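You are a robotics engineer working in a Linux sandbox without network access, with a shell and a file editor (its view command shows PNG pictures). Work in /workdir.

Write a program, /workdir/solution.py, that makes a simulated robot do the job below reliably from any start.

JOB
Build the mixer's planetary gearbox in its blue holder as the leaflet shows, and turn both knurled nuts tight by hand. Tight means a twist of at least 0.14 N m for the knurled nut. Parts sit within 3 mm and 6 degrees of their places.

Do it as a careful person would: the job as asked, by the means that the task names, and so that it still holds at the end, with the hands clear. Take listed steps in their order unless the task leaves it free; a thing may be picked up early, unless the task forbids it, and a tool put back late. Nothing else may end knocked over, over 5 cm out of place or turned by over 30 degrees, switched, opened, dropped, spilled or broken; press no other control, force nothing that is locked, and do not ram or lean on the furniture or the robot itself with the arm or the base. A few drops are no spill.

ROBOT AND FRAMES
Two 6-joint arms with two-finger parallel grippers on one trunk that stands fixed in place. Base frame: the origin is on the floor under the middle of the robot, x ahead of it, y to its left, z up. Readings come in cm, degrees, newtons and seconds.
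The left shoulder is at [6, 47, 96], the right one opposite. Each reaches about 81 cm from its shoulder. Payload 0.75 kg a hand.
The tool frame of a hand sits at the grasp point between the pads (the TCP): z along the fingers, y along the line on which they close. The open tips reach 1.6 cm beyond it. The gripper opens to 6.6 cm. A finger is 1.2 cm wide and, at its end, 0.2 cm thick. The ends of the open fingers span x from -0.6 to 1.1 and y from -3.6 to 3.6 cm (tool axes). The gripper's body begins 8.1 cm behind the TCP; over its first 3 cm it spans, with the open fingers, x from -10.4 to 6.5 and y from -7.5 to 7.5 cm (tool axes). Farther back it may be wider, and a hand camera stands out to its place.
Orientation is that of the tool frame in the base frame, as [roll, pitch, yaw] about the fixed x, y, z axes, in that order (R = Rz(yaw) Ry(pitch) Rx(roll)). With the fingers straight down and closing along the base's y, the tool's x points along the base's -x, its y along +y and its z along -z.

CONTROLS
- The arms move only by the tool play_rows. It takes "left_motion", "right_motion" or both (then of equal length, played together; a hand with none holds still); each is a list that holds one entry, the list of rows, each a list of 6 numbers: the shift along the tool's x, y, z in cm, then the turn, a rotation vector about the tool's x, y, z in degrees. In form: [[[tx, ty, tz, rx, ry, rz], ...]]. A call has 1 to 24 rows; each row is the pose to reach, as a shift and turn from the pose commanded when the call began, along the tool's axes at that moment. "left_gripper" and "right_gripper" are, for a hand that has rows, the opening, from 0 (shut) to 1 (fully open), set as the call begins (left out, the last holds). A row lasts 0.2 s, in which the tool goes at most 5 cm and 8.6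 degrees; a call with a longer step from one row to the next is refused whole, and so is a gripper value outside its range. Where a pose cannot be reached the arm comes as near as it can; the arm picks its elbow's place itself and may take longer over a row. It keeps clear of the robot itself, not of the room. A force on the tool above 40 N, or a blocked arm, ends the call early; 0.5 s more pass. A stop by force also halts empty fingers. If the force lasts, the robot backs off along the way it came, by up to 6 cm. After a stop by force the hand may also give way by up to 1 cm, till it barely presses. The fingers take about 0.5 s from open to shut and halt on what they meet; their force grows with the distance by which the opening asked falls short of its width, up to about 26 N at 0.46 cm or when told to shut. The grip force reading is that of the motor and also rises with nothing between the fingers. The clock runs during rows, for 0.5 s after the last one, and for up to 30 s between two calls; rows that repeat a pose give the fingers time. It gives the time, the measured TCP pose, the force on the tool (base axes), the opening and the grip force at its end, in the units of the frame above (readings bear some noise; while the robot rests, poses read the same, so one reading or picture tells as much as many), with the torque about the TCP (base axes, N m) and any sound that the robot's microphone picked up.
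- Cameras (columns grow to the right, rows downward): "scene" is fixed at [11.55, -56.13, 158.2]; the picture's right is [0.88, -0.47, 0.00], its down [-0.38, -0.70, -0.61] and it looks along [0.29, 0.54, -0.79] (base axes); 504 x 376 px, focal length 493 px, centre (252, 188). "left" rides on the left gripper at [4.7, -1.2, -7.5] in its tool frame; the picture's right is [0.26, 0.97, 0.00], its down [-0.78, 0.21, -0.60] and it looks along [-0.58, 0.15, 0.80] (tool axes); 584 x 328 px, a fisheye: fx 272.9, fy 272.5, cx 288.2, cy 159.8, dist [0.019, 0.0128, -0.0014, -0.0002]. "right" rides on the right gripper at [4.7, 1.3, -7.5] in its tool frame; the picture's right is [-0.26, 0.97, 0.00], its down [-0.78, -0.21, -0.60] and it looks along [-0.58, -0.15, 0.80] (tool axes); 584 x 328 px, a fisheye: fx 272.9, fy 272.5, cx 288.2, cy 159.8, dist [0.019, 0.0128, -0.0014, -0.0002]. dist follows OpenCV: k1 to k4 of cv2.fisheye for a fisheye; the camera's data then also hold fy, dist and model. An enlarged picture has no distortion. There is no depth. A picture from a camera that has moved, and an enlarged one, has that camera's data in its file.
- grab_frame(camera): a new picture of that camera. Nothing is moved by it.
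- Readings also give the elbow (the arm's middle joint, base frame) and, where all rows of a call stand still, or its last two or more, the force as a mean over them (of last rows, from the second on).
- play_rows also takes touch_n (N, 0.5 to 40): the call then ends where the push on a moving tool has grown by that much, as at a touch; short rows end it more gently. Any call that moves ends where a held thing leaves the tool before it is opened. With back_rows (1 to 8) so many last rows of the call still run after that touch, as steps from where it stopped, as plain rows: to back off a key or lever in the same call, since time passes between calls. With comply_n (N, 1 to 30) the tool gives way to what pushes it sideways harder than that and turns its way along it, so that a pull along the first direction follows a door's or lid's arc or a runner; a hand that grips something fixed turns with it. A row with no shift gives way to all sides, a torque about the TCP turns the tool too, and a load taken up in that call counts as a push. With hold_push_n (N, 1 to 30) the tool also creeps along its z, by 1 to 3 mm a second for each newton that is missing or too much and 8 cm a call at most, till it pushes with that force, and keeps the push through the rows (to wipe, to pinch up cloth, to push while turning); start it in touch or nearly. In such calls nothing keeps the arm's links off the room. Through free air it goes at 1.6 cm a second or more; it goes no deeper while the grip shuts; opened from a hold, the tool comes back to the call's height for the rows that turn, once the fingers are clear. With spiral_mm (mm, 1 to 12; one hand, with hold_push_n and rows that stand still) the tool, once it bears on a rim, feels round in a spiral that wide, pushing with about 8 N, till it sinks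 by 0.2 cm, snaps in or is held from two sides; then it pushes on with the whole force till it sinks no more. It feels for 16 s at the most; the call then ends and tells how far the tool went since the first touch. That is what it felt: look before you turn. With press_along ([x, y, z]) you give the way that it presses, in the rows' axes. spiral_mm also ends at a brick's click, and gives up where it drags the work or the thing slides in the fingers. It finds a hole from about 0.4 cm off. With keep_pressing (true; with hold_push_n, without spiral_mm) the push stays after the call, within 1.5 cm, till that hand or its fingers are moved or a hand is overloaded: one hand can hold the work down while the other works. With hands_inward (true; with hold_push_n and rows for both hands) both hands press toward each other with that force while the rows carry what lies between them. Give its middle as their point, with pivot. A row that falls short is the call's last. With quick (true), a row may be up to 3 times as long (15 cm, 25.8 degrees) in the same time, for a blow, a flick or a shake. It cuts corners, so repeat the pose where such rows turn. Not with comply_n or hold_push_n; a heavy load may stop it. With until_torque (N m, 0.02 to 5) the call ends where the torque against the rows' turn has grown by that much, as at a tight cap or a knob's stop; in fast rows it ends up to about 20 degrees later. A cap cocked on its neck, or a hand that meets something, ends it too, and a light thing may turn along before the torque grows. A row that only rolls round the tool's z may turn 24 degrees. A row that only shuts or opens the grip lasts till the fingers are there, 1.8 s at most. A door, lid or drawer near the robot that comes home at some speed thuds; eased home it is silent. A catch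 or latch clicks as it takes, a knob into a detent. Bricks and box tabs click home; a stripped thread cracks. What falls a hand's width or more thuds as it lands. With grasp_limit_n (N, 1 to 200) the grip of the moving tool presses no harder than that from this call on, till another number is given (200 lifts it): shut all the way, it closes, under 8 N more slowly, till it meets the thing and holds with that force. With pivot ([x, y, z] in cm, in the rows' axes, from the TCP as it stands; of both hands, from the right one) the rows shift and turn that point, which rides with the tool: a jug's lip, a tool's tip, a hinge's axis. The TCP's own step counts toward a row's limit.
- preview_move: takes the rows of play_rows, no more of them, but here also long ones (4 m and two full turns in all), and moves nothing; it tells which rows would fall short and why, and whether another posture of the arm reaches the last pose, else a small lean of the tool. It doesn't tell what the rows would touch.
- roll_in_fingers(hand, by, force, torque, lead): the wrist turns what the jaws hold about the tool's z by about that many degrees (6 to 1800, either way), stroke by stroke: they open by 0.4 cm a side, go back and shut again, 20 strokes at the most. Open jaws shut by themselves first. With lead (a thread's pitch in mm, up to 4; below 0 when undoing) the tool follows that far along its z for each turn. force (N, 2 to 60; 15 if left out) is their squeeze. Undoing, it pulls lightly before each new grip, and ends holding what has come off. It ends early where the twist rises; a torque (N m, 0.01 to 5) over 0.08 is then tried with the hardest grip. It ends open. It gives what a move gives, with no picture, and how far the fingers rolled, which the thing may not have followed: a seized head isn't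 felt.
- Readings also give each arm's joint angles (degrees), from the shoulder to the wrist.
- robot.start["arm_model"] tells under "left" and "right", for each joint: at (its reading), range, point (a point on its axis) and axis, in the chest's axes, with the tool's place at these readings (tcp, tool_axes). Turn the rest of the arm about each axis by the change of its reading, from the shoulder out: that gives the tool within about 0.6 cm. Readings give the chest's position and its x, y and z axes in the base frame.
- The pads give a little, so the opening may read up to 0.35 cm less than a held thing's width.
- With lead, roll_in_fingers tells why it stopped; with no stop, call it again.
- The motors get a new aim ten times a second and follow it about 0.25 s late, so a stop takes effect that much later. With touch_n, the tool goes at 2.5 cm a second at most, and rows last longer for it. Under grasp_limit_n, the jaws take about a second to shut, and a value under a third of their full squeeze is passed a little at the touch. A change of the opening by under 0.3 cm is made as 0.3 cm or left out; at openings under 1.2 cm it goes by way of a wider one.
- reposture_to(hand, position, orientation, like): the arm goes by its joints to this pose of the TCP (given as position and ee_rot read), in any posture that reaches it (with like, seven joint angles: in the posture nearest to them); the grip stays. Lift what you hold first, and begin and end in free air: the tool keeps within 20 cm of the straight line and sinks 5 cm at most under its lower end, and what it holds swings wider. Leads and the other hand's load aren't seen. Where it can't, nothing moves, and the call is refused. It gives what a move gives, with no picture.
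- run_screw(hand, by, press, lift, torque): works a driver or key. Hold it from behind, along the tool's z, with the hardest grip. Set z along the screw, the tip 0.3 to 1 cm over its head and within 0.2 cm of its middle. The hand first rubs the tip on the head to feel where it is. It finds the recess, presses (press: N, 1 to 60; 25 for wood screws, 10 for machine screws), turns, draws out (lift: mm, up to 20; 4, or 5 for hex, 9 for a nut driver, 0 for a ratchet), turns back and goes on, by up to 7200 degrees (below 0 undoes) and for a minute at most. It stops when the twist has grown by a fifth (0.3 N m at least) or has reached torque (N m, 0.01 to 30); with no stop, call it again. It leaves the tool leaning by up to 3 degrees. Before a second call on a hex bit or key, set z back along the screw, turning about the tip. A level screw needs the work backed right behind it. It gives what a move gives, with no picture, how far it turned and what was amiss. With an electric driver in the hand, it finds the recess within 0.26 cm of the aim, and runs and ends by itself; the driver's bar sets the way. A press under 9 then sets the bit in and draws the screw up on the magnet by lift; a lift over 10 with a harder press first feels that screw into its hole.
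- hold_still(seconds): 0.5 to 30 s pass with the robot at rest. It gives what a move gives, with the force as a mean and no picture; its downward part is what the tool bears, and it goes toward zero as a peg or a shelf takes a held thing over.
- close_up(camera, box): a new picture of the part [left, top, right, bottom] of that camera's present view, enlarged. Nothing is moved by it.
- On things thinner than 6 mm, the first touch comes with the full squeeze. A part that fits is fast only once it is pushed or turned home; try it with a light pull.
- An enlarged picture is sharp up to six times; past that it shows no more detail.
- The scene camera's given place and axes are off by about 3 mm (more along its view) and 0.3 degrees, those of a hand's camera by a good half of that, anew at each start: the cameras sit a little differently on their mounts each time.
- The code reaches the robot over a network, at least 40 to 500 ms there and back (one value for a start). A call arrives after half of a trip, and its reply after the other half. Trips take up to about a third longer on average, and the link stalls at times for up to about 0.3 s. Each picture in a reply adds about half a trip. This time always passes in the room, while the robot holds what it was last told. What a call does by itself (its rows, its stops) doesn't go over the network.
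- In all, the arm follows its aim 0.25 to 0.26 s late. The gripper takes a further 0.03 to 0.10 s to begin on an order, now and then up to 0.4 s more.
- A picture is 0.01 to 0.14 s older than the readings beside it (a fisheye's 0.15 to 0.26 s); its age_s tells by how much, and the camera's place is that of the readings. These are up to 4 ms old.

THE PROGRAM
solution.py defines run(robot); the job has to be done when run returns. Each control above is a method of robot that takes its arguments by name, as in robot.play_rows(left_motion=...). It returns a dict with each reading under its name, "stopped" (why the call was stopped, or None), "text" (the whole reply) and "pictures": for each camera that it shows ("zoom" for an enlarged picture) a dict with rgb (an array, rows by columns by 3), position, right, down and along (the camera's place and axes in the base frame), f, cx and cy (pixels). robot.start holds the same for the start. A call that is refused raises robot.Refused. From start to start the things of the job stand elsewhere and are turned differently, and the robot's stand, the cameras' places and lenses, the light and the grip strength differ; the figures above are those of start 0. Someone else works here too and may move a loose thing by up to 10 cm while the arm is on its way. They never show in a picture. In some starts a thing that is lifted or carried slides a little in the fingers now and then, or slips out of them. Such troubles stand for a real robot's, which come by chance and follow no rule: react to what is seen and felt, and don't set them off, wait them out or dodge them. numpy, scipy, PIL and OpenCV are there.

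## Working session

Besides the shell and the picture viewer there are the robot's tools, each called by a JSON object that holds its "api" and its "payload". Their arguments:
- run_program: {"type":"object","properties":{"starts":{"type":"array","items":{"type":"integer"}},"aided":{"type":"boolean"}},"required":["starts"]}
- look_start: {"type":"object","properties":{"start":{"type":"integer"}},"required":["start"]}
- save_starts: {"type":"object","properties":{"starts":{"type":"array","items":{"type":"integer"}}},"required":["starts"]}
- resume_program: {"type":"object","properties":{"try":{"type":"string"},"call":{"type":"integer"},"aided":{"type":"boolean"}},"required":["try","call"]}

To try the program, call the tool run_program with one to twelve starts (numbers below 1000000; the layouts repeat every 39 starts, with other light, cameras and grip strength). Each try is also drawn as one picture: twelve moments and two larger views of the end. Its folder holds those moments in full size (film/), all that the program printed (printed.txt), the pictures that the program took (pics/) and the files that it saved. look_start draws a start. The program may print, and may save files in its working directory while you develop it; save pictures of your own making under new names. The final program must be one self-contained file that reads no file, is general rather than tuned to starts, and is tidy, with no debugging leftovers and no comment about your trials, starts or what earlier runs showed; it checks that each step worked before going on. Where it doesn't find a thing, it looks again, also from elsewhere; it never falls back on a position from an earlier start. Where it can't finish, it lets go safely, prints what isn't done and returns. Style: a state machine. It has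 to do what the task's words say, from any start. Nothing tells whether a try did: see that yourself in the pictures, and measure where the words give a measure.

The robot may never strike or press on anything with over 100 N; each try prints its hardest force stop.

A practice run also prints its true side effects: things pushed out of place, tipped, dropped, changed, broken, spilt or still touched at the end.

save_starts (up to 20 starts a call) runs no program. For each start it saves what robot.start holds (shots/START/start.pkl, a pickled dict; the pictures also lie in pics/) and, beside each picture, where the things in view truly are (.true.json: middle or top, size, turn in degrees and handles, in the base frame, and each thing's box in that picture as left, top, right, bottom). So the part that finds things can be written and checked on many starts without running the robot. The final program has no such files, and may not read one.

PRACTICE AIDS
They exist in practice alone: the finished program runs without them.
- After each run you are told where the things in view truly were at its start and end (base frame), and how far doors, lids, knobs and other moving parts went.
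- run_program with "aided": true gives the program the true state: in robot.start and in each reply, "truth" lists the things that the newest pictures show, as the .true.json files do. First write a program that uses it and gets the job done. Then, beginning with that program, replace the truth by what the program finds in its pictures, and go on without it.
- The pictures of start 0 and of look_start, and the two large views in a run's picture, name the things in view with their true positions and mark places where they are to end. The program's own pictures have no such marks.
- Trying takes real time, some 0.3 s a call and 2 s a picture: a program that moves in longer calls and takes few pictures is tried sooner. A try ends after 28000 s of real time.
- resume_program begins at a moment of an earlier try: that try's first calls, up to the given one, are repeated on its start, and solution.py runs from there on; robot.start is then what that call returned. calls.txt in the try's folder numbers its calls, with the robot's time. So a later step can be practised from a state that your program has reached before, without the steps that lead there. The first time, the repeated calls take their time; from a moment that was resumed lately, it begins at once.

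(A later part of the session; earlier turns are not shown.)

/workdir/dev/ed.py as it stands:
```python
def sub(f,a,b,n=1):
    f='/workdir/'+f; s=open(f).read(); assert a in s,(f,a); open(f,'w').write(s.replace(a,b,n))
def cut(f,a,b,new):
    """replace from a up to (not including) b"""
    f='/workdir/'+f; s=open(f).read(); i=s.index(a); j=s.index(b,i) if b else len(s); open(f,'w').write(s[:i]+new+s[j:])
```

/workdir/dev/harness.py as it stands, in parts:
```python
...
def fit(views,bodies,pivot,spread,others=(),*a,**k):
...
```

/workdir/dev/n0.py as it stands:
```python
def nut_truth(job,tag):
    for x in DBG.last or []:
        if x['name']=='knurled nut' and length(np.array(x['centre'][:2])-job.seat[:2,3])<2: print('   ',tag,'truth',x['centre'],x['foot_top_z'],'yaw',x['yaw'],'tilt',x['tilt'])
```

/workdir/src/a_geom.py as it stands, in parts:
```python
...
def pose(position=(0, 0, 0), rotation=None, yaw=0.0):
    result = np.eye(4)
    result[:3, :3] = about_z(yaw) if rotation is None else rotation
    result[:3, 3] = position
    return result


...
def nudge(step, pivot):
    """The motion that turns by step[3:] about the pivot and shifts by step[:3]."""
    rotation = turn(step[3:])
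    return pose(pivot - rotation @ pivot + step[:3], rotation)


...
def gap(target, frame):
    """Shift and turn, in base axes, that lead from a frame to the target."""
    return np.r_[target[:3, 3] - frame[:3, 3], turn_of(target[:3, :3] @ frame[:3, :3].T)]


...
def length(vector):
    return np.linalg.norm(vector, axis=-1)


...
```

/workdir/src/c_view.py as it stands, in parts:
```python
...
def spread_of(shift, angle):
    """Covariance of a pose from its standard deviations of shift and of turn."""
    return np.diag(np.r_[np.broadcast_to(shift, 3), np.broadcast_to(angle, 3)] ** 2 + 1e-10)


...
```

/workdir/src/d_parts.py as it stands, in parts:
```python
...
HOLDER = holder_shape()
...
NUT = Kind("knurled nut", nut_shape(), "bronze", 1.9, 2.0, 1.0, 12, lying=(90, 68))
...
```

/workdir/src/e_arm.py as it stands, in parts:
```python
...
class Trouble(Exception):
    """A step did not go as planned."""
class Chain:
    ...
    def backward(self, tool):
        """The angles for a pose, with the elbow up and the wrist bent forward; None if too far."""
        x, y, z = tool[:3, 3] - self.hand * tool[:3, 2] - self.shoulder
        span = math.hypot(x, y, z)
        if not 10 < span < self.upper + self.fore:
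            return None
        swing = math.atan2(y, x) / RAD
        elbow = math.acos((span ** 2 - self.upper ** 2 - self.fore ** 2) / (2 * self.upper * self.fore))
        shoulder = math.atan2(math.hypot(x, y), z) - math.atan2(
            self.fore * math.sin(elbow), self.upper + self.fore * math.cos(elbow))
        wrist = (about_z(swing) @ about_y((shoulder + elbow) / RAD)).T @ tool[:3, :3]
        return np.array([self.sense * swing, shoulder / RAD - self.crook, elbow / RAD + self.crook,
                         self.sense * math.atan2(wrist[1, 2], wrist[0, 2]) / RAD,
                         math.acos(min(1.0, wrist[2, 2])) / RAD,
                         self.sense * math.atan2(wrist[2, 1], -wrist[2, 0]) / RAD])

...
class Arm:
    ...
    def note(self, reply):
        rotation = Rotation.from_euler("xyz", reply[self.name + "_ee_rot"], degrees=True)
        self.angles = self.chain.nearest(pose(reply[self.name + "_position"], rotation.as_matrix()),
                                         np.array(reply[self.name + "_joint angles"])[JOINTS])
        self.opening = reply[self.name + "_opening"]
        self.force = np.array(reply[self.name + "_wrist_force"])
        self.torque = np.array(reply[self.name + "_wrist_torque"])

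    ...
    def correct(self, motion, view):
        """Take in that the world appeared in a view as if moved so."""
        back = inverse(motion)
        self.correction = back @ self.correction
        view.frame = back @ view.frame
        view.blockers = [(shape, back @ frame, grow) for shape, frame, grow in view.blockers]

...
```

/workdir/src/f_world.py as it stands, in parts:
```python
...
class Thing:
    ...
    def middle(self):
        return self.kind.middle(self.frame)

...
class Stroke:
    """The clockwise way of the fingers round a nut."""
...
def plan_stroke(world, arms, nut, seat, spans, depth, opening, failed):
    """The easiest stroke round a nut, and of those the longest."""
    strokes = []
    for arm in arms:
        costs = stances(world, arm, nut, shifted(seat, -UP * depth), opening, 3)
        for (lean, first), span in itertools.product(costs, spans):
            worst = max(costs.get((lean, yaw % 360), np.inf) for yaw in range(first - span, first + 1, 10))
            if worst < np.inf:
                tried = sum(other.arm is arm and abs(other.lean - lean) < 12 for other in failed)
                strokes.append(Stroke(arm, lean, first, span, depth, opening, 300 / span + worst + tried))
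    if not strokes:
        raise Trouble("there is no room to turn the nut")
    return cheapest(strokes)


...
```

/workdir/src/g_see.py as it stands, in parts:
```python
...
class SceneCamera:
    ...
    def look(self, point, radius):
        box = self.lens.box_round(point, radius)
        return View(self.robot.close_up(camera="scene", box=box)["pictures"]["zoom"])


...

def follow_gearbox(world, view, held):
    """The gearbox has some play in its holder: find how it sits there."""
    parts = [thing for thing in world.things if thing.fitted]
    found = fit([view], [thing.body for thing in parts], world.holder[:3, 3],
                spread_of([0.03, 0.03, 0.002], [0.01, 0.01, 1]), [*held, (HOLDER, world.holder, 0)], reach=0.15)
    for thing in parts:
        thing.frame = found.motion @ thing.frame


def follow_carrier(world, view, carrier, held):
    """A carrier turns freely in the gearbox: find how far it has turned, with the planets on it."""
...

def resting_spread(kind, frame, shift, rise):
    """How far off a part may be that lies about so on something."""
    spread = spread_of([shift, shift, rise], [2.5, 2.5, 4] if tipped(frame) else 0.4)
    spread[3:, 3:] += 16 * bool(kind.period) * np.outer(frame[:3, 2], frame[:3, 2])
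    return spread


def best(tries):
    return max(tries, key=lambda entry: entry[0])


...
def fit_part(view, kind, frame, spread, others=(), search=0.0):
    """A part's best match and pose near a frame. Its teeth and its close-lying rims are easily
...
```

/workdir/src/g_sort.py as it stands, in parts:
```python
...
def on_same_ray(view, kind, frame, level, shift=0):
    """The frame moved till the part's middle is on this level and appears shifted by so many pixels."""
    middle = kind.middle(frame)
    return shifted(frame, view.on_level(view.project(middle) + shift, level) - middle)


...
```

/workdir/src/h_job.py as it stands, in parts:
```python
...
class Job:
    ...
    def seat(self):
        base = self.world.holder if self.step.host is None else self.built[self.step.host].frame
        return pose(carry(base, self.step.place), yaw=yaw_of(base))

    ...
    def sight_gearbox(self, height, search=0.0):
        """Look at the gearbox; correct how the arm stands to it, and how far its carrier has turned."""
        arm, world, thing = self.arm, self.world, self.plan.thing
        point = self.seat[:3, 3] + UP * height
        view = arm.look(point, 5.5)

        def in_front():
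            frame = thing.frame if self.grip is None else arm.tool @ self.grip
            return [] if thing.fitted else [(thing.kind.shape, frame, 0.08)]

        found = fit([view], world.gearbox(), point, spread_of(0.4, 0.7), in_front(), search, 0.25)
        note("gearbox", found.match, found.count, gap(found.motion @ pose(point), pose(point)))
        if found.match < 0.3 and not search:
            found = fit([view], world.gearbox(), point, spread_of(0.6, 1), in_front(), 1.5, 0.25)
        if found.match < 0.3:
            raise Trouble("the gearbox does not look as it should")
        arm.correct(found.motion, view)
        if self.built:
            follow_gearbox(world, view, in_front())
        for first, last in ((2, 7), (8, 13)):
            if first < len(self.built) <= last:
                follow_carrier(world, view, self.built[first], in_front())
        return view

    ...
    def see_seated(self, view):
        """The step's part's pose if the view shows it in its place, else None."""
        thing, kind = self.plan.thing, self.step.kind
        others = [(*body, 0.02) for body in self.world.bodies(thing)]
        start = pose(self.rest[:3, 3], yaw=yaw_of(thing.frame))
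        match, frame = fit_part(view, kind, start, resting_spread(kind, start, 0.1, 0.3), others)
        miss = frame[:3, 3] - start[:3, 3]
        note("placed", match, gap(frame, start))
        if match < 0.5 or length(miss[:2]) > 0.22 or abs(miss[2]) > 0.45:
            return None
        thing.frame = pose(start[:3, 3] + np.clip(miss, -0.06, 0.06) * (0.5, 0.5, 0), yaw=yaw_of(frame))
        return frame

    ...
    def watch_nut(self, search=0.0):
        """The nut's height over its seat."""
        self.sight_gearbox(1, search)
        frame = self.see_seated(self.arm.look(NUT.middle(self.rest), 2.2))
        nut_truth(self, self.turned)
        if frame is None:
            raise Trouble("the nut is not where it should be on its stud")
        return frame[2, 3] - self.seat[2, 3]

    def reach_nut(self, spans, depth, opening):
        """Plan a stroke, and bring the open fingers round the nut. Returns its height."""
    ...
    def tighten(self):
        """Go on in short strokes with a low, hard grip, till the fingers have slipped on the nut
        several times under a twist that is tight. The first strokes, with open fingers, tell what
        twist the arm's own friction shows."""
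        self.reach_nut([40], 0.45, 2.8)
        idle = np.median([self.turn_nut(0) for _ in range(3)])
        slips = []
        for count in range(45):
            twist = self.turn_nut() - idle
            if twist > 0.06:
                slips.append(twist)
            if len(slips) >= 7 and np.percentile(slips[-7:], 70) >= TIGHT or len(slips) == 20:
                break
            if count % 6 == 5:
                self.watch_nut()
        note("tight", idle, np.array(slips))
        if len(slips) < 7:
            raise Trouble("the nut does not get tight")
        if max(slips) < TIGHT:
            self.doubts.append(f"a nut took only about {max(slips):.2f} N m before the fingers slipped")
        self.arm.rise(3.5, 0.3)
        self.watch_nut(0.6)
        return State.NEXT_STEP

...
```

```bash
cd /workdir; cat dev/ed.py; cat src/c_view.py | sed -n 150,254p; cat src/a_geom.py | sed -n 1,118p
```

```text
def sub(f,a,b,n=1):
    f='/workdir/'+f; s=open(f).read(); assert a in s,(f,a); open(f,'w').write(s.replace(a,b,n))
def cut(f,a,b,new):
    """replace from a up to (not including) b"""
    f='/workdir/'+f; s=open(f).read(); i=s.index(a); j=s.index(b,i) if b else len(s); open(f,'w').write(s[:i]+new+s[j:])
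        profile = (left + centre + right) / 3
        slope = length(profile[:, 2:] - profile[:, :-2]) / 2
        drift = length(right - left)[:, 2:-2] / 3
        before, here, after = slope[:, :-2], slope[:, 1:-1], slope[:, 2:]
        peak = (here > before) & (here >= after) & self.inside(middle[:, 2:-2], 2)
        place = offsets[2:-2] + 0.5 * (before - after) / np.minimum(before - 2 * here + after, -1e-6)
        clarity = here ** 2 / (here ** 2 + 25 + 4 * drift ** 2)
        return np.where(peak, place, 0), np.where(peak, clarity, 0)

    def grain_of(self, shrink):
        """The direction of the edges, as a doubled angle, in the picture made smaller."""
        if shrink not in self.grains:
            small = cv2.resize(cv2.GaussianBlur(self.smooth, (0, 0), 0.6 * shrink), None,
                               fx=1 / shrink, fy=1 / shrink, interpolation=cv2.INTER_LINEAR)
            across, down = (cv2.Sobel(small, cv2.CV_32F, 1 - k, k) / 8 for k in (0, 1))
            xx, yy, xy = (across ** 2).sum(2), (down ** 2).sum(2), (across * down).sum(2)
            self.grains[shrink] = np.stack([xx - yy, 2 * xy]) / (xx + yy + 20)
        return self.grains[shrink]

    def best_shift(self, bodies, reach, others=(), grain=0.06):
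        """The shift in pixels, within reach (cm), that lays the bodies' edges on the picture's."""
        points, pixels, normals = self.edges(bodies, others)
        if len(points) < 8:
            return np.zeros(2), 0.0
        scale = self.scale(points.mean(0))
        shrink = max(1.0, round(2 * grain * scale) / 2)
        span = int(np.ceil(reach * scale / shrink))
        grain = self.grain_of(shrink)
        cells = np.round((pixels + 0.5) / shrink + 0.5).astype(int)
        cells = np.clip(cells, 0, np.array(grain.shape[:0:-1]) + 1)
        grain = np.pad(grain, ((0, 0), (span + 1, span + 1), (span + 1, span + 1)))
        doubled = np.stack([normals[:, 0] ** 2 - normals[:, 1] ** 2, 2 * normals.prod(1)], 1)
        score = np.zeros((2 * span + 1,) * 2, np.float32)
        for (x, y), (a, b) in zip(cells, doubled.astype(np.float32)):
            window = grain[:, y:y + 2 * span + 1, x:x + 2 * span + 1]
            score += a * window[0] + b * window[1]
        y, x = np.unravel_index(score.argmax(), score.shape)
        return (np.array([x, y]) - span) * shrink, float(score.max() / len(cells))


@dataclass
class Fit:
    motion: np.ndarray
    spread: np.ndarray
    match: float
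    count: int


def spread_of(shift, angle):
    """Covariance of a pose from its standard deviations of shift and of turn."""
    return np.diag(np.r_[np.broadcast_to(shift, 3), np.broadcast_to(angle, 3)] ** 2 + 1e-10)


def pixel_rates(view, points, pivot):
    """How the points' pixels follow a nudge about the pivot."""
    pixels = view.project(points)
    by_shift = np.stack([view.project(points + 0.01 * axis) - pixels for axis in np.eye(3)], 2) * 100
    by_turn = np.cross((points - pivot)[:, None], by_shift) * RAD
    return np.concatenate([by_shift, by_turn], 2)


def fit(views, bodies, pivot, spread, others=(), search=0.0, reach=0.2, grain=0.06):
    """Move the bodies as one, within the given spread, till their edges lie on the pictures'."""
    stiffness = np.linalg.inv(spread)
    step = np.zeros(6)

    def moved():
        return [(shape, nudge(step, pivot) @ frame) for shape, frame in bodies]

    if search:
        shift, _ = views[0].best_shift(bodies, search, others, grain)
        points = views[0].edges(bodies, others)[0]
        if len(points):
            rates = pixel_rates(views[0], points, pivot).reshape(-1, 6)
            weight = 10 / len(points)
            step = np.linalg.solve(weight * rates.T @ rates + stiffness,
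                                   weight * rates.T @ np.tile(shift, len(points)))
    information, matches = stiffness, np.zeros(0)
    for width in (reach, reach / 2, reach / 4):
        found = []
        for view in views:
            points, pixels, normals = view.edges(moved(), others)
            if len(points) >= 6:
                window = max(3, int(round(width * view.scale(points.mean(0)))))
                rates = np.einsum("nk,nkj->nj", normals, pixel_rates(view, points, pivot + step[:3]))
                found.append((rates, window, *view.steps_across(pixels, normals, window)))
        change = np.zeros(6)
        for share in (0.5, 0.5, 0.35, 0.35, 0.25, 0.25, 0.2):
            information, pull, matches = stiffness.copy(), -stiffness @ (step + change), [np.zeros(0)]
            for rates, window, places, clarity in found:
                blur = max(0.8, share * window)
                misses = places - (rates @ change)[:, None]
                likely = clarity * np.exp(-0.5 * (misses / blur) ** 2)
                likely /= likely.sum(1, keepdims=True) + 0.2
                trust = 1 / (4 * blur ** 2)
                information += trust * (rates.T * likely.sum(1)) @ rates
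                pull += trust * rates.T @ (likely * misses).sum(1)
                matches.append((clarity * (np.abs(misses) < 1.5)).max(1))
            change += np.linalg.solve(information, pull)
            matches = np.concatenate(matches)
        step = np.r_[step[:3] + change[:3], turn_of(turn(change[3:]) @ turn(step[3:]))]
    match = float(matches.mean()) if len(matches) else 0.0
    return Fit(nudge(step, pivot), np.linalg.inv(information), match, len(matches))


import collections
import contextlib
import enum
import functools
import itertools
import math
from dataclasses import dataclass, field

import cv2
import numpy as np
from scipy import ndimage
from scipy.optimize import least_squares, nnls
from scipy.spatial import ConvexHull
from scipy.spatial.transform import Rotation

# ----------------------------------------------------------------------------------------------
# Frames. Lengths are in cm, angles in degrees, poses are 4 x 4 matrices.
# ----------------------------------------------------------------------------------------------

RAD = np.pi / 180
BENCH = 74.0
UP = np.array([0.0, 0.0, 1.0])


def turn(vector):
    return cv2.Rodrigues(np.asarray(vector, float) * RAD)[0]


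def turn_of(matrix):
    return Rotation.from_matrix(matrix).as_rotvec(degrees=True)


def about_y(angle):
    cos, sin = math.cos(angle * RAD), math.sin(angle * RAD)
    return np.array([[cos, 0, sin], [0, 1, 0], [-sin, 0, cos]])


def about_z(angle):
    cos, sin = math.cos(angle * RAD), math.sin(angle * RAD)
    return np.array([[cos, -sin, 0], [sin, cos, 0], [0, 0, 1]])


def pose(position=(0, 0, 0), rotation=None, yaw=0.0):
    result = np.eye(4)
    result[:3, :3] = about_z(yaw) if rotation is None else rotation
    result[:3, 3] = position
    return result


def inverse(frame):
    return pose(-frame[:3, :3].T @ frame[:3, 3], frame[:3, :3].T)


def carry(frame, points):
    return np.asarray(points, float) @ frame[:3, :3].T + frame[:3, 3]


def nudge(step, pivot):
    """The motion that turns by step[3:] about the pivot and shifts by step[:3]."""
    rotation = turn(step[3:])
    return pose(pivot - rotation @ pivot + step[:3], rotation)


def shifted(frame, shift):
    return pose(frame[:3, 3] + shift, frame[:3, :3])


def gap(target, frame):
    """Shift and turn, in base axes, that lead from a frame to the target."""
    return np.r_[target[:3, 3] - frame[:3, 3], turn_of(target[:3, :3] @ frame[:3, :3].T)]


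def between(start, end, share):
    step = gap(end, start) * share
    return pose(start[:3, 3] + step[:3], turn(step[3:]) @ start[:3, :3])


def yaw_of(frame):
    return np.arctan2(frame[1, 0] - frame[0, 1], frame[0, 0] + frame[1, 1]) / RAD


def tilt_of(frame):
    return np.arccos(np.clip(frame[2, 2], -1, 1)) / RAD


def tipped(frame):
    return tilt_of(frame) > 25


def tilted_to(frame, tilt, pivot):
    """The frame with another tilt in the same direction."""
    axis = unit(np.cross(UP, frame[:3, 2]))
    return nudge(np.r_[0, 0, 0, axis * (tilt - tilt_of(frame))], pivot) @ frame


def unspun(frame):
    """The frame spun about its z till its y is level, or for an upright one, along the base's."""
    axis = frame[:3, 2]
    side = unit(np.cross(UP, axis) if tipped(frame) else np.cross(axis, (1, 0, 0)))
    return pose(frame[:3, 3], np.stack([np.cross(side, axis), side, axis], 1))


def wrap(angle, period=360.0):
    return (angle + period / 2) % period - period / 2


def heading(angle):
    return np.stack([np.cos(angle * RAD), np.sin(angle * RAD), np.zeros_like(angle)], -1)


def length(vector):
    return np.linalg.norm(vector, axis=-1)


def unit(vector):
    return vector / (length(vector)[..., None] + 1e-12)
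```

```bash
cd /workdir; cat src/g_sort.py
```

```text
# ----------------------------------------------------------------------------------------------
# Telling what lies on the bench.
# ----------------------------------------------------------------------------------------------


def unexplained(world, view, known, grow, thinnest):
    """Patches of the view's grid, largest first, that show neither the bench nor a known thing."""
    pixels, places = view.grid
    shows = {name: mask[pixels[..., 1], pixels[..., 0]] for name, mask in view.colours.items()}
    mask = ~shows["green"] & ~shows["blue"] & world.on_bench(places)
    mask[mask] = view.sees(places[mask], [(world.leaflets, np.eye(4), 0.3),
                                          *((shape, frame, 0.2) for shape, frame, _ in view.blockers)])
    for thing in known:
        if thing.kind is BLOCK:
            mask &= ~(view.covered_by(*thing.body, 0.7) & shows["bronze"])
        else:
            mask &= ~view.covered_by(*thing.body, grow)
    area = (view.scale(view.on_level(view.size / 2, BENCH)) / pixels[0, 1, 0]) ** 2
    width = 2 * int(thinnest * area ** 0.5 / 2) + 1
    mask = cv2.morphologyEx(mask.astype(np.uint8), cv2.MORPH_OPEN, np.ones((width, width)))
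    return sorted((patch for patch, _ in blobs(mask, 0.3 * area)), key=np.sum, reverse=True)


def on_same_ray(view, kind, frame, level, shift=0):
    """The frame moved till the part's middle is on this level and appears shifted by so many pixels."""
    middle = kind.middle(frame)
    return shifted(frame, view.on_level(view.project(middle) + shift, level) - middle)


def rested(world, view, kind, frame):
    """The pose that looks the same in the view and rests on what lies under it."""
    if tipped(frame):
        for _ in range(2):
            frame = on_same_ray(view, kind, frame, kind.middle(frame)[2] - world.drop(kind, frame))
        return frame
    for level in BENCH + np.array([2.72, 2.0, 1.2, 0.9, 0.7, 0.6, 0]):
        place = view.on_level(view.project(kind.middle(frame)), level + kind.height / 2)
        if world.support(kind, place)[1] > level - 0.05:
            break
    return pose([*place[:2], level], yaw=yaw_of(frame))


def search_for(world, view, kind, tilt, place, reach, others):
    """Where near a place the edges of a kind with this tilt lie best on the view's, and how well."""
    def laid(angle):
        frame = pose(rotation=about_z(angle) @ about_y(tilt))
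        return shifted(frame, np.r_[(place - kind.middle(frame))[:2], BENCH - kind.heights(frame)[0]])

    def tried(frame, reach):
        shift, score = view.best_shift([(kind.shape, frame)], reach, others)
        return score, on_same_ray(view, kind, frame, kind.middle(frame)[2], shift)

    turns = np.arange(3) * kind.period / 3 if kind.period else [0]
    _, frame = best(tried(laid(angle), reach) for angle in (range(0, 360, 10) if tilt else turns))
    frame = rested(world, view, kind, frame)
    if kind.period > 30:
        turns = np.arange(0, kind.period, 5 if kind.eared else 10)
    score, frame = best(tried(frame @ pose(yaw=angle), 0.25 if kind.period > 30 else 0.6) for angle in turns)
    return score, rested(world, view, kind, frame)


def weigh(view, kind, frame, others):
    """Fit a part near a frame. Returns the length of edge that speaks for it, its match and pose."""
    match, frame = fit_part(view, kind, frame, resting_spread(kind, frame, 0.3, 0.3), others)
    if (match < 0.5 + 0.05 * tipped(frame) or view.sees(carry(frame, kind.shape.skin)).mean() < 0.75
            or kind.colour not in view.colours_of(kind.shape, frame, others)):
        return 0.0, match, frame
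    edges = len(view.edges([(kind.shape, frame)], others)[0]) * kind.shape.spacing
    return (match - 0.45) * math.sqrt(edges), match, frame


def identify(world, view, patch, others, missed):
    """The part that best explains a patch of the view, or None. Missed kinds may have tipped over."""
    pixels = view.grid[0][patch]
    span = 2 * cv2.minEnclosingCircle(view.grid[1][patch][:, :2].astype(np.float32))[1]

    def tried(kind, tilt):
        shown = view.colours[kind.colour][pixels[:, 1], pixels[:, 0]] if kind.colour != "steel" else [1]
        if span > 0.7 * (kind.size if tilt else kind.width) and np.mean(shown) > 0.03:
            place = view.on_level(pixels.mean(0), BENCH + (1 if tilt else min(kind.grip + 0.5, kind.height)))
            reach = min(4, abs(span - kind.width) / 2 + 1)
            score, frame = search_for(world, view, kind, tilt, place, reach, others)
            if score > 0.2:
                return *weigh(view, kind, frame, others), kind
        return 0, 0, None, kind

    tries = [tried(kind, 0) for kind in PARTS]
    if best(tries)[1] < 0.65 or not best(tries)[0]:
        tries += [tried(kind, tilt) for kind in missed for tilt in kind.lying]
    note("  ident", "%.1f" % span, *("%s:%.0f/%.2f/%.2f" % (t[3].name, tilt_of(t[2]), t[1], t[0]) for t in sorted(tries, key=lambda t: (-t[0], -t[1]))[:3] if t[1]))
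    evidence, _, frame, kind = best(tries)
    return Thing(kind, frame) if evidence else None


def find_block(world, view):
    pixels, places = view.grid
    wood = view.colours["bronze"] & world.on_bench(places)
    wood[wood] = view.sees(places[wood], [(world.leaflets, np.eye(4), 0.3)])
    for patch, _ in blobs(ndimage.binary_opening(wood, iterations=3), 1500):
        top = view.on_level(pixels[patch], BENCH + BLOCK.height)[:, :2].astype(np.float32)
        middle, (first, second), angle = cv2.minAreaRect(top)
        frame = pose([*middle, BENCH], yaw=angle + 90 * (first > second))
        found = fit([view], [(BLOCK.shape, frame)], frame[:3, 3], spread_of([3, 3, 0.01], [0.01, 0.01, 3]),
                    search=6, reach=0.8, grain=0.15)
        note("block", found.match, found.count, max(first, second))
        if max(first, second) > 6 and found.match > 0.5 and found.count > 110:
            world.enter(Thing(BLOCK, found.motion @ frame))


def vanished(view, thing):
    """Whether a view shows bare bench where a loose thing was."""
    covered = view.covered_by(*thing.body)
    return view.sees(thing.middle[None])[0] and covered.any() and view.colours["green"][covered].mean() > 0.9


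def take_stock(world, view, missed):
    """Bring the world's loose things up to date with an enlarged view. Returns those seen in it."""
    known = [thing for thing in world.things if thing.fitted or thing.kind is BLOCK]
    seen, failed = [], np.zeros(view.grid[1].shape[:2], bool)
    for _ in range(10):
        patches = [patch for patch in unexplained(world, view, known + seen, 0.12, 0.2) if not failed[patch].all()]
        if not patches:
            break
        others = [(*body, 0.05) for body in world.gearbox()] + [
            (thing.kind.shape, shifted(thing.frame, 1.5 * unit(view.eye - thing.middle)), 0.12)
            for thing in seen if thing.kind.height > 2.5]
        thing = identify(world, view, patches[0], others, missed)
        if thing is None or any(length(thing.middle - other.middle) < 1 for other in seen):
            failed |= patches[0]
        else:
            seen.append(thing)
            world.enter(Thing(thing.kind, rested(world, view, thing.kind, thing.frame)))
    for thing in seen:
        world.enter(Thing(thing.kind, rested(world, view, thing.kind, thing.frame)))
    return seen
```

```bash
cd /workdir; cat > /tmp/e.py <<'E'
exec(open('/workdir/dev/ed.py').read())
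sub('src/e_arm.py','''        span = math.hypot(x, y, z)
        if not 10 < span < self.upper + self.fore:
            return None
''','''        span = math.hypot(x, y, z)
        if not 10 < span < self.upper + self.fore + 2:
            return None
        span = min(span, self.upper + self.fore - 0.2)
''')
cut('src/g_see.py','def follow_gearbox','def resting_spread','''def follow_turn(view, group, others, angles, doubt, reach):
    """Find how far a group of fitted parts has turned about its axis, trying from these angles."""
    pivot, spread = group[0].frame[:3, 3], spread_of([0.03, 0.03, 0.002], [0.01, 0.01, doubt])

    def tried(angle):
        start = nudge(np.r_[0, 0, 0, 0, 0, angle], pivot)
        bodies = [(thing.kind.shape, start @ thing.frame) for thing in group]
        found = fit([view], bodies, pivot, spread, others, reach=reach)
        return (found.match - 0.25) * found.count - 6 * (angle != 0), found.motion @ start

    match, motion = best(map(tried, angles))
    note("turned", group[0].kind.name, match, gap(motion @ group[0].frame, group[0].frame))
    for thing in group:
        thing.frame = motion @ thing.frame


def follow_gearbox(world, view, built, held):
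    """The gearbox has some play in its holder, and the carrier on top turns freely with its planets."""
    follow_turn(view, built, [*held, (HOLDER, world.holder, 0)], (0, -3, 3), 1, 0.15)
    for carrier, ring in ((2, 7), (8, 13)):
        if carrier < len(built) <= ring:
            group = [thing for thing in built[carrier:] if not thing.kind.eared]
            others = held + [(*thing.body, 0.02) for thing in built if thing not in group]
            follow_turn(view, group, others, range(-40, 41, 8), 3, 0.12)


''')
sub('src/h_job.py','''            follow_gearbox(world, view, in_front())
        for first, last in ((2, 7), (8, 13)):
            if first < len(self.built) <= last:
                follow_carrier(world, view, self.built[first], in_front())
''','''            follow_gearbox(world, view, self.built, in_front())
''')
sub('src/h_job.py','''        match, frame = fit_part(view, kind, start, resting_spread(kind, start, 0.1, 0.3), others)
        miss = frame[:3, 3] - start[:3, 3]
        note("placed", match, gap(frame, start))
        if match < 0.5 or length(miss[:2]) > 0.22 or abs(miss[2]) > 0.45:''','''        spread, play = resting_spread(kind, start, 0.1, 0.3), 0.4 if kind is NUT else 0.22
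        match, frame = fit_part(view, kind, start, spread, others)
        if match < 0.5:
            match, frame = fit_part(view, kind, start, spread, others, play)
        miss = frame[:3, 3] - start[:3, 3]
        note("placed", match, gap(frame, start))
        if match < 0.5 or length(miss[:2]) > play or abs(miss[2]) > 0.45:''')
sub('src/h_job.py','''        """The nut's height over its seat."""
        self.sight_gearbox(1, search)
        frame = self.see_seated(self.arm.look(NUT.middle(self.rest), 2.2))
        nut_truth(self, self.turned)
        if frame is None:
            raise Trouble("the nut is not where it should be on its stud")
        return''','''        """Correct how the arm stands to the nut. Returns the nut's height over its seat."""
        self.sight_gearbox(1, search)
        view = self.arm.look(NUT.middle(self.rest), 2.2)
        frame = self.see_seated(view)
        nut_truth(self, self.turned)
        if frame is None:
            raise Trouble("the nut is not where it should be on its stud")
        seen = on_same_ray(view, NUT, frame, NUT.middle(self.rest)[2])
        self.arm.correct(pose(0.7 * (seen - self.rest)[:3, 3]), view)
        return''')
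sub('src/h_job.py','self.reach_nut([40], 0.45, 2.8)','self.reach_nut([30], 0.45, 2.8)')
sub('src/f_world.py','''                strokes.append(Stroke(arm, lean, first, span, depth, opening, 300 / span + worst + tried))''','''                cost = 300 / span + worst + tried + depth * (lean / 10) ** 2
                strokes.append(Stroke(arm, lean, first, span, depth, opening, cost))''')
sub('src/f_world.py','"""The easiest stroke round a nut, and of those the longest."""','"""The longest easy stroke round a nut. A deep grip holds best with the fingers upright."""')
E
python3 /tmp/e.py; grep -n "follow_carrier" -r src dev | head; ./mk harness n0 t1 && echo ok
```

```text
ok
```

```bash
cd /workdir; sed -i 's/for carrier, ring in ((2, 7), (8, 13)):/for carrier, covered in ((2, 7), (8, 13)):/; s/if carrier < len(built) <= ring:/if carrier < len(built) <= covered:/' src/g_see.py; ./mk harness n0 t1 && echo ok
```

```text
ok
```

{"api": "run_program", "payload": {"starts": [0,3,5,7,8,14,19,2], "aided": true}}

```text
start 0: the program ran to its end; ended at 687 s after 363 calls; force stops 0; side effects: none; picture: runs/040_start0/film.png
truly, at the start (base frame, cm): gearbox housing middle [44.2, 5.1, 77.8], turned -60.0 degrees; large ball bearing middle [61.0, 3.0, 74.4], turned 16.0 degrees; output carrier middle [48.5, -38.4, 77.0], turned 148.0 degrees; black planet carrier middle [59.2, -25.6, 77.3], turned -87.0 degrees; motor pinion middle [45.6, -5.2, 75.9], turned -52.0 degrees; steel planet gear middle [39.9, -15.5, 74.6], turned 39.0 degrees; steel planet gear middle [39.6, -19.6, 74.6], turned -122.0 degrees; steel planet gear middle [53.1, -23.5, 74.6], turned -108.0 degrees; steel planet gear middle [41.5, -36.0, 74.6], turned 80.0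 degrees; bronze planet gear middle [45.2, -10.2, 74.5], turned -110.0 degrees; bronze planet gear middle [41.1, -10.0, 74.5], turned -37.0 degrees; bronze planet gear middle [45.6, -18.5, 74.5], turned -70.0 degrees; tall black ring gear middle [42.6, 21.2, 75.0], turned 146.0 degrees; short bronze ring gear middle [57.8, 12.5, 74.7], turned -108.0 degrees; gearbox end cover middle [64.3, 27.4, 74.8], turned 60.0 degrees; small ball bearing middle [37.4, -5.1, 74.4], turned -64.0 degrees
truly, at the end (base frame, cm): gearbox housing middle [55.1, -4.5, 80.2], turned -90.0 degrees; large ball bearing middle [55.1, -4.4, 78.6], turned -22.0 degrees; output carrier middle [40.5, -38.1, 75.6], turned -149.0 degrees; black planet carrier middle [59.2, -25.6, 77.3], turned -87.0 degrees; motor pinion middle [45.6, -5.2, 75.9], turned -52.0 degrees; steel planet gear middle [39.9, -15.5, 74.6], turned 39.0 degrees; steel planet gear middle [39.6, -19.6, 74.6], turned -122.0 degrees; steel planet gear middle [53.1, -23.5, 74.6], turned -108.0 degrees; steel planet gear middle [41.7, -35.9, 74.6], turned 78.0 degrees; bronze planet gear middle [45.2, -10.2, 74.5], turned -110.0 degrees; bronze planet gear middle [41.1, -10.0, 74.5], turned -37.0 degrees; bronze planet gear middle [45.6, -18.5, 74.5], turned -70.0 degrees; tall black ring gear middle [42.6, 21.2, 75.0], turned 146.0 degrees; short bronze ring gear middle [57.8, 12.5, 74.7], turned -108.0 degrees; gearbox end cover middle [64.3, 27.4, 74.8], turned 60.0 degrees; small ball bearing middle [37.4, -5.1, 74.4], turned -64.0 degrees
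built 2 []
real 777 s, cpu 230 s, calls 363

start 3: the program ran to its end; ended at 2157 s after 1359 calls; force stops 0; side effects: none; picture: runs/040_start3/film.png
truly, at the start (base frame, cm): gearbox housing middle [40.9, 34.7, 77.8], turned 89.0 degrees; large ball bearing middle [40.5, 24.4, 74.4], turned -5.0 degrees; output carrier middle [39.6, -23.3, 77.0], turned -163.0 degrees; black planet carrier middle [54.9, -8.8, 77.3], turned -88.0 degrees; motor pinion middle [37.6, 11.6, 76.8], turned 41.0 degrees; steel planet gear middle [33.3, 0.0, 74.6], turned -71.0 degrees; steel planet gear middle [36.7, 7.9, 74.6], turned -83.0 degrees; steel planet gear middle [45.0, -21.8, 74.6], turned 159.0 degrees; steel planet gear middle [36.2, -16.2, 74.6], turned -98.0 degrees; bronze planet gear middle [37.4, 11.6, 74.5], turned -123.0 degrees; bronze planet gear middle [44.8, -0.6, 74.5], turned 16.0 degrees; bronze planet gear middle [41.0, -8.2, 74.5], turned -99.0 degrees; tall black ring gear middle [49.5, 39.3, 75.0], turned -99.0 degrees; short bronze ring gear middle [53.0, 27.1, 74.7], turned 166.0 degrees; gearbox end cover middle [60.8, 38.0, 74.8], turned -94.0 degrees; small ball bearing middle [40.8, 2.4, 74.4], turned -18.0 degrees
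truly, at the end (base frame, cm): gearbox housing middle [50.1, 10.6, 80.2], turned 88.0 degrees; large ball bearing middle [50.1, 10.6, 78.5], turned 66.0 degrees; output carrier middle [50.1, 10.6, 77.8], turned -19.0 degrees; black planet carrier middle [50.1, 10.5, 80.9], turned -15.0 degrees; motor pinion middle [50.1, 10.6, 83.3], turned 102.0 degrees; steel planet gear middle [49.7, 9.2, 80.3], turned -85.0 degrees; steel planet gear middle [48.8, 11.1, 80.3], turned -88.0 degrees; steel planet gear middle [50.6, 12.0, 80.3], turned -157.0 degrees; steel planet gear middle [51.5, 10.1, 80.3], turned -109.0 degrees; bronze planet gear middle [49.1, 9.5, 81.9], turned -81.0 degrees; bronze planet gear middle [51.6, 10.1, 81.9], turned 28.0 degrees; bronze planet gear middle [49.7, 12.0, 81.9], turned -109.0 degrees; tall black ring gear middle [50.1, 10.6, 80.0], turned 88.0 degrees; short bronze ring gear middle [50.1, 10.6, 81.7], turned 88.0 degrees; gearbox end cover middle [50.1, 10.6, 83.2], turned -92.0 degrees; small ball bearing middle [50.1, 10.6, 83.7], turned 4.0 degrees
built 18 []
real 2384 s, cpu 168 s, calls 1359

start 5: the program ran to its end; ended at 2860 s after 1450 calls; force stops 0; side effects: none; picture: runs/040_start5/film.png
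truly, at the start (base frame, cm): gearbox housing middle [31.9, 18.1, 77.8], turned 27.0 degrees; large ball bearing middle [36.6, 3.5, 74.4], turned 107.0 degrees; output carrier middle [45.5, -3.8, 77.6], turned 40.0 degrees; black planet carrier middle [49.4, -19.1, 77.3], turned -92.0 degrees; motor pinion middle [30.6, -12.4, 75.9], turned 76.0 degrees; steel planet gear middle [39.2, -16.5, 74.6], turned -114.0 degrees; steel planet gear middle [33.9, -22.1, 74.6], turned 5.0 degrees; steel planet gear middle [26.8, -17.9, 74.6], turned 8.0 degrees; steel planet gear middle [28.6, -24.3, 74.6], turned 60.0 degrees; bronze planet gear middle [32.0, 1.3, 74.5], turned 12.0 degrees; bronze planet gear middle [39.4, -11.2, 74.5], turned -102.0 degrees; bronze planet gear middle [34.5, -15.7, 74.5], turned -39.0 degrees; tall black ring gear middle [36.1, 31.6, 75.0], turned -62.0 degrees; short bronze ring gear middle [46.2, 14.8, 74.7], turned 83.0 degrees; gearbox end cover middle [55.7, 27.5, 74.8], turned -5.0 degrees; small ball bearing middle [29.9, -31.9, 74.4], turned -80.0 degrees
truly, at the end (base frame, cm): gearbox housing middle [45.1, 0.5, 80.2], turned 88.0 degrees; large ball bearing middle [45.1, 0.6, 78.5], turned 65.0 degrees; output carrier middle [45.1, 0.6, 77.8], turned -3.0 degrees; black planet carrier middle [45.1, 0.6, 80.9], turned 95.0 degrees; motor pinion middle [45.1, 0.5, 83.3], turned -40.0 degrees; steel planet gear middle [45.0, -0.9, 80.3], turned 146.0 degrees; steel planet gear middle [46.6, 0.5, 80.3], turned -142.0 degrees; steel planet gear middle [43.6, 0.7, 80.3], turned -152.0 degrees; steel planet gear middle [45.2, 2.1, 80.3], turned -94.0 degrees; bronze planet gear middle [45.0, 2.0, 81.9], turned 86.0 degrees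; bronze planet gear middle [46.4, 0.0, 81.9], turned 87.0 degrees; bronze planet gear middle [43.8, -0.3, 81.9], turned 167.0 degrees; tall black ring gear middle [45.1, 0.5, 80.0], turned 88.0 degrees; short bronze ring gear middle [45.1, 0.5, 81.7], turned 88.0 degrees; gearbox end cover middle [45.1, 0.5, 83.2], turned -92.0 degrees; small ball bearing middle [45.1, 0.5, 83.7], turned 169.0 degrees
built 18 []
real 3217 s, cpu 154 s, calls 1450

start 7: the program ran to its end; ended at 1345 s after 794 calls; force stops 0; side effects: none; picture: runs/040_start7/film.png
truly, at the start (base frame, cm): gearbox housing middle [43.9, 15.0, 77.8], turned 10.0 degrees; large ball bearing middle [53.7, 10.7, 74.4], turned -61.0 degrees; output carrier middle [41.1, 6.2, 77.0], turned -39.0 degrees; black planet carrier middle [56.3, -18.3, 77.3], turned -90.0 degrees; motor pinion middle [43.8, -13.3, 75.9], turned -168.0 degrees; steel planet gear middle [35.9, -10.2, 74.6], turned 97.0 degrees; steel planet gear middle [36.1, -20.0, 74.6], turned -73.0 degrees; steel planet gear middle [32.0, -14.9, 74.6], turned -32.0 degrees; steel planet gear middle [50.0, -31.9, 74.6], turned -121.0 degrees; bronze planet gear middle [41.2, -5.8, 74.5], turned -23.0 degrees; bronze planet gear middle [39.8, -1.6, 74.5], turned -66.0 degrees; bronze planet gear middle [45.0, -9.2, 74.5], turned 65.0 degrees; tall black ring gear middle [37.6, 28.7, 75.0], turned -27.0 degrees; short bronze ring gear middle [46.8, 28.1, 74.7], turned -92.0 degrees; gearbox end cover middle [56.4, 28.2, 74.8], turned 127.0 degrees; small ball bearing middle [40.9, -26.2, 74.4], turned -2.0 degrees
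truly, at the end (base frame, cm): gearbox housing middle [50.1, 0.5, 80.2], turned 91.0 degrees; large ball bearing middle [50.1, 0.4, 78.5], turned -40.0 degrees; output carrier middle [50.1, 0.4, 77.8], turned 51.0 degrees; black planet carrier middle [50.1, 0.5, 81.0], turned 15.0 degrees; motor pinion middle [43.8, -13.3, 75.9], turned -168.0 degrees; steel planet gear middle [49.2, -0.7, 80.3], turned 146.0 degrees; steel planet gear middle [48.9, 1.4, 80.3], turned 142.0 degrees; steel planet gear middle [51.1, 1.6, 80.3], turned -139.0 degrees; steel planet gear middle [51.3, -0.5, 80.3], turned 120.0 degrees; bronze planet gear middle [49.0, 1.6, 81.9], turned -41.0 degrees; bronze planet gear middle [49.7, -0.9, 81.9], turned -30.0 degrees; bronze planet gear middle [51.5, 0.9, 81.8], turned 167.0 degrees; tall black ring gear middle [50.1, 0.4, 80.0], turned 91.0 degrees; short bronze ring gear middle [49.4, 0.4, 82.7], turned 102.0 degrees; gearbox end cover middle [56.4, 28.2, 74.8], turned 127.0 degrees; small ball bearing middle [40.9, -26.2, 74.4], turned -2.0 degrees
built 12 []
real 1252 s, cpu 110 s, calls 794

start 8: the program ran to its end; ended at 1872 s after 1063 calls; force stops 1, the hardest at 40 N; side effects: none; picture: runs/040_start8/film.png
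truly, at the start (base frame, cm): gearbox housing middle [49.1, 14.4, 77.8], turned 34.0 degrees; large ball bearing middle [44.2, -19.6, 74.4], turned -80.0 degrees; output carrier middle [49.8, -33.9, 77.0], turned 148.0 degrees; black planet carrier middle [54.6, -18.8, 77.3], turned -90.0 degrees; steel planet gear middle [34.5, -9.7, 74.6], turned 130.0 degrees; steel planet gear middle [36.5, -17.3, 74.6], turned -84.0 degrees; steel planet gear middle [44.1, -29.9, 74.6], turned -99.0 degrees; steel planet gear middle [36.2, -25.7, 74.6], turned 51.0 degrees; bronze planet gear middle [39.9, -2.2, 74.5], turned -37.0 degrees; bronze planet gear middle [40.7, -7.8, 74.5], turned -59.0 degrees; bronze planet gear middle [48.6, -20.1, 74.5], turned 179.0 degrees; tall black ring gear middle [37.2, 29.1, 75.0], turned 52.0 degrees; short bronze ring gear middle [47.7, 25.4, 74.7], turned -91.0 degrees; gearbox end cover middle [58.3, 30.2, 74.8], turned 179.0 degrees; small ball bearing middle [39.4, 6.9, 74.4], turned 151.0 degrees; knurled nut middle [46.9, -14.1, 74.9], turned 84.0 degrees
truly, at the end (base frame, cm): gearbox housing middle [50.1, 0.5, 80.2], turned -90.0 degrees; large ball bearing middle [50.1, 0.5, 78.5], turned -23.0 degrees; output carrier middle [50.1, 0.5, 77.8], turned 26.0 degrees; black planet carrier middle [50.1, 0.5, 80.9], turned 23.0 degrees; motor pinion middle [50.1, 0.5, 83.3], turned 62.0 degrees; steel planet gear middle [50.8, -0.8, 80.3], turned 5.0 degrees; steel planet gear middle [49.5, 1.9, 80.3], turned 115.0 degrees; steel planet gear middle [51.5, 1.2, 80.3], turned 145.0 degrees; steel planet gear middle [48.8, -0.1, 80.3], turned -137.0 degrees; bronze planet gear middle [48.9, 1.3, 81.9], turned -34.0 degrees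; bronze planet gear middle [51.5, 1.0, 81.9], turned 51.0 degrees; bronze planet gear middle [49.9, -1.0, 81.9], turned -26.0 degrees; tall black ring gear middle [50.1, 0.6, 80.0], turned -90.0 degrees; short bronze ring gear middle [50.1, 0.6, 81.7], turned 90.0 degrees; gearbox end cover middle [50.1, 0.5, 83.3], turned 90.0 degrees; small ball bearing middle [50.1, 0.5, 83.7], turned -127.0 degrees
built 16 []
real 1770 s, cpu 176 s, calls 1063

start 14: the program ran to its end; ended at 2471 s after 1211 calls; force stops 0; side effects: none; picture: runs/040_start14/film.png
truly, at the start (base frame, cm): gearbox housing middle [35.0, 19.8, 77.8], turned -162.0 degrees; large ball bearing middle [51.6, 12.6, 74.4], turned 12.0 degrees; output carrier middle [32.4, -22.0, 77.0], turned 159.0 degrees; black planet carrier middle [49.1, -9.4, 77.3], turned -91.0 degrees; motor pinion middle [35.8, -9.8, 76.6], turned 53.0 degrees; steel planet gear middle [30.6, 7.6, 74.6], turned -95.0 degrees; steel planet gear middle [32.1, 0.3, 74.6], turned -178.0 degrees; steel planet gear middle [37.6, -15.0, 74.6], turned 61.0 degrees; steel planet gear middle [29.6, -8.8, 74.6], turned -96.0 degrees; bronze planet gear middle [36.7, 9.6, 74.5], turned -128.0 degrees; bronze planet gear middle [32.0, 12.8, 74.5], turned 13.0 degrees; bronze planet gear middle [36.3, -2.1, 74.5], turned -120.0 degrees; tall black ring gear middle [37.8, 34.1, 75.0], turned -86.0 degrees; short bronze ring gear middle [47.4, 27.4, 74.7], turned 26.0 degrees; gearbox end cover middle [51.7, 42.1, 74.8], turned -41.0 degrees; small ball bearing middle [35.7, -9.3, 74.4], turned -89.0 degrees
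truly, at the end (base frame, cm): gearbox housing middle [45.1, 10.5, 80.2], turned 88.0 degrees; large ball bearing middle [45.1, 10.5, 78.5], turned -98.0 degrees; output carrier middle [45.1, 10.5, 77.8], turned 61.0 degrees; black planet carrier middle [45.1, 10.6, 80.9], turned 14.0 degrees; motor pinion middle [45.1, 10.5, 83.3], turned -19.0 degrees; steel planet gear middle [45.8, 11.8, 80.3], turned 48.0 degrees; steel planet gear middle [46.4, 9.7, 80.3], turned -134.0 degrees; steel planet gear middle [44.4, 9.2, 80.3], turned 36.0 degrees; steel planet gear middle [43.8, 11.2, 80.3], turned -119.0 degrees; bronze planet gear middle [46.5, 10.9, 81.9], turned 158.0 degrees; bronze planet gear middle [44.1, 11.6, 81.9], turned -82.0 degrees; bronze planet gear middle [44.7, 9.1, 81.9], turned -118.0 degrees; tall black ring gear middle [45.1, 10.5, 80.0], turned 88.0 degrees; short bronze ring gear middle [45.1, 10.5, 81.7], turned -92.0 degrees; gearbox end cover middle [45.1, 10.5, 83.2], turned 88.0 degrees; small ball bearing middle [45.1, 10.5, 83.7], turned 179.0 degrees
built 18 []
real 2733 s, cpu 155 s, calls 1211

start 19: the program ran to its end; ended at 1217 s after 600 calls; force stops 0; side effects: none; picture: runs/040_start19/film.png
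truly, at the start (base frame, cm): gearbox housing middle [34.2, -1.9, 77.8], turned -95.0 degrees; large ball bearing middle [42.1, 0.2, 74.4], turned -175.0 degrees; output carrier middle [52.2, -7.7, 75.6], turned 46.0 degrees; black planet carrier middle [49.6, -28.8, 77.3], turned -90.0 degrees; motor pinion middle [49.4, -44.7, 75.9], turned 148.0 degrees; steel planet gear middle [30.7, -16.5, 74.6], turned -126.0 degrees; steel planet gear middle [37.1, -29.4, 74.6], turned -72.0 degrees; steel planet gear middle [42.7, -24.2, 74.6], turned -115.0 degrees; steel planet gear middle [42.1, -42.4, 74.6], turned 151.0 degrees; bronze planet gear middle [37.3, -14.8, 74.5], turned -107.0 degrees; bronze planet gear middle [29.9, -9.7, 74.5], turned -122.0 degrees; bronze planet gear middle [29.2, -22.0, 74.5], turned -75.0 degrees; tall black ring gear middle [30.3, 16.6, 75.0], turned 51.0 degrees; short bronze ring gear middle [46.5, 11.1, 74.7], turned -124.0 degrees; gearbox end cover middle [57.9, 21.7, 74.8], turned -165.0 degrees; small ball bearing middle [62.4, -36.8, 74.4], turned -34.0 degrees
truly, at the end (base frame, cm): gearbox housing middle [45.1, -9.5, 80.2], turned -90.0 degrees; large ball bearing middle [45.1, -9.5, 78.6], turned -102.0 degrees; output carrier middle [52.2, -7.7, 75.6], turned 46.0 degrees; black planet carrier middle [49.6, -28.8, 77.3], turned -90.0 degrees; motor pinion middle [49.4, -44.7, 75.9], turned 148.0 degrees; steel planet gear middle [30.7, -16.5, 74.6], turned -126.0 degrees; steel planet gear middle [37.1, -29.4, 74.6], turned -72.0 degrees; steel planet gear middle [42.7, -24.2, 74.6], turned -115.0 degrees; steel planet gear middle [42.1, -42.4, 74.6], turned 151.0 degrees; bronze planet gear middle [43.0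, 1.9, 74.5], turned 73.0 degrees; bronze planet gear middle [29.9, -9.7, 74.5], turned -122.0 degrees; bronze planet gear middle [29.2, -22.0, 74.5], turned -75.0 degrees; tall black ring gear middle [30.3, 16.6, 75.0], turned 51.0 degrees; short bronze ring gear middle [46.5, 11.1, 74.7], turned -124.0 degrees; gearbox end cover middle [57.9, 21.7, 74.8], turned -165.0 degrees; small ball bearing middle [62.4, -36.8, 74.4], turned -34.0 degrees
built 2 []
real 1052 s, cpu 216 s, calls 600

start 2: the program ran to its end; ended at 919 s after 445 calls; force stops 0; side effects: gb output on the floor; picture: runs/040_start2/film.png
truly, at the start (base frame, cm): gearbox housing middle [33.2, 3.2, 77.8], turned -26.0 degrees; large ball bearing middle [29.2, 11.4, 74.4], turned -5.0 degrees; output carrier middle [40.3, -39.1, 77.0], turned -105.0 degrees; black planet carrier middle [50.6, -20.8, 77.3], turned -91.0 degrees; motor pinion middle [32.6, -14.4, 75.9], turned 102.0 degrees; steel planet gear middle [29.4, -12.3, 74.6], turned 110.0 degrees; steel planet gear middle [32.7, -17.9, 74.6], turned 177.0 degrees; steel planet gear middle [33.7, -29.1, 74.6], turned -140.0 degrees; steel planet gear middle [45.1, -30.5, 74.6], turned -1.0 degrees; bronze planet gear middle [38.4, -4.5, 74.5], turned -172.0 degrees; bronze planet gear middle [31.8, -6.4, 74.5], turned 99.0 degrees; bronze planet gear middle [44.9, -18.7, 74.5], turned 14.0 degrees; tall black ring gear middle [35.6, 29.0, 75.0], turned -100.0 degrees; short bronze ring gear middle [38.1, 16.5, 74.7], turned -124.0 degrees; gearbox end cover middle [59.2, 29.8, 74.8], turned -164.0 degrees; small ball bearing middle [61.1, -27.5, 74.4], turned 13.0 degrees
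truly, at the end (base frame, cm): gearbox housing middle [45.1, 0.5, 80.2], turned 90.0 degrees; large ball bearing middle [45.0, 0.5, 78.6], turned 103.0 degrees; output carrier middle [15.8, 7.5, 6.2], turned -13.0 degrees; black planet carrier middle [50.6, -20.8, 77.3], turned -91.0 degrees; motor pinion middle [32.6, -14.4, 75.9], turned 102.0 degrees; steel planet gear middle [29.4, -12.3, 74.6], turned 110.0 degrees; steel planet gear middle [32.7, -17.9, 74.6], turned 177.0 degrees; steel planet gear middle [33.7, -29.0, 74.6], turned -140.0 degrees; steel planet gear middle [45.1, -30.5, 74.6], turned -1.0 degrees; bronze planet gear middle [38.4, -4.5, 74.5], turned -172.0 degrees; bronze planet gear middle [31.8, -6.4, 74.5], turned 99.0 degrees; bronze planet gear middle [44.9, -18.7, 74.5], turned 14.0 degrees; tall black ring gear middle [35.6, 29.0, 75.0], turned -100.0 degrees; short bronze ring gear middle [38.1, 16.5, 74.7], turned -124.0 degrees; gearbox end cover middle [59.2, 29.8, 74.8], turned -164.0 degrees; small ball bearing middle [61.1, -27.5, 74.4], turned 13.0 degrees
built 2 []
real 942 s, cpu 255 s, calls 445
```

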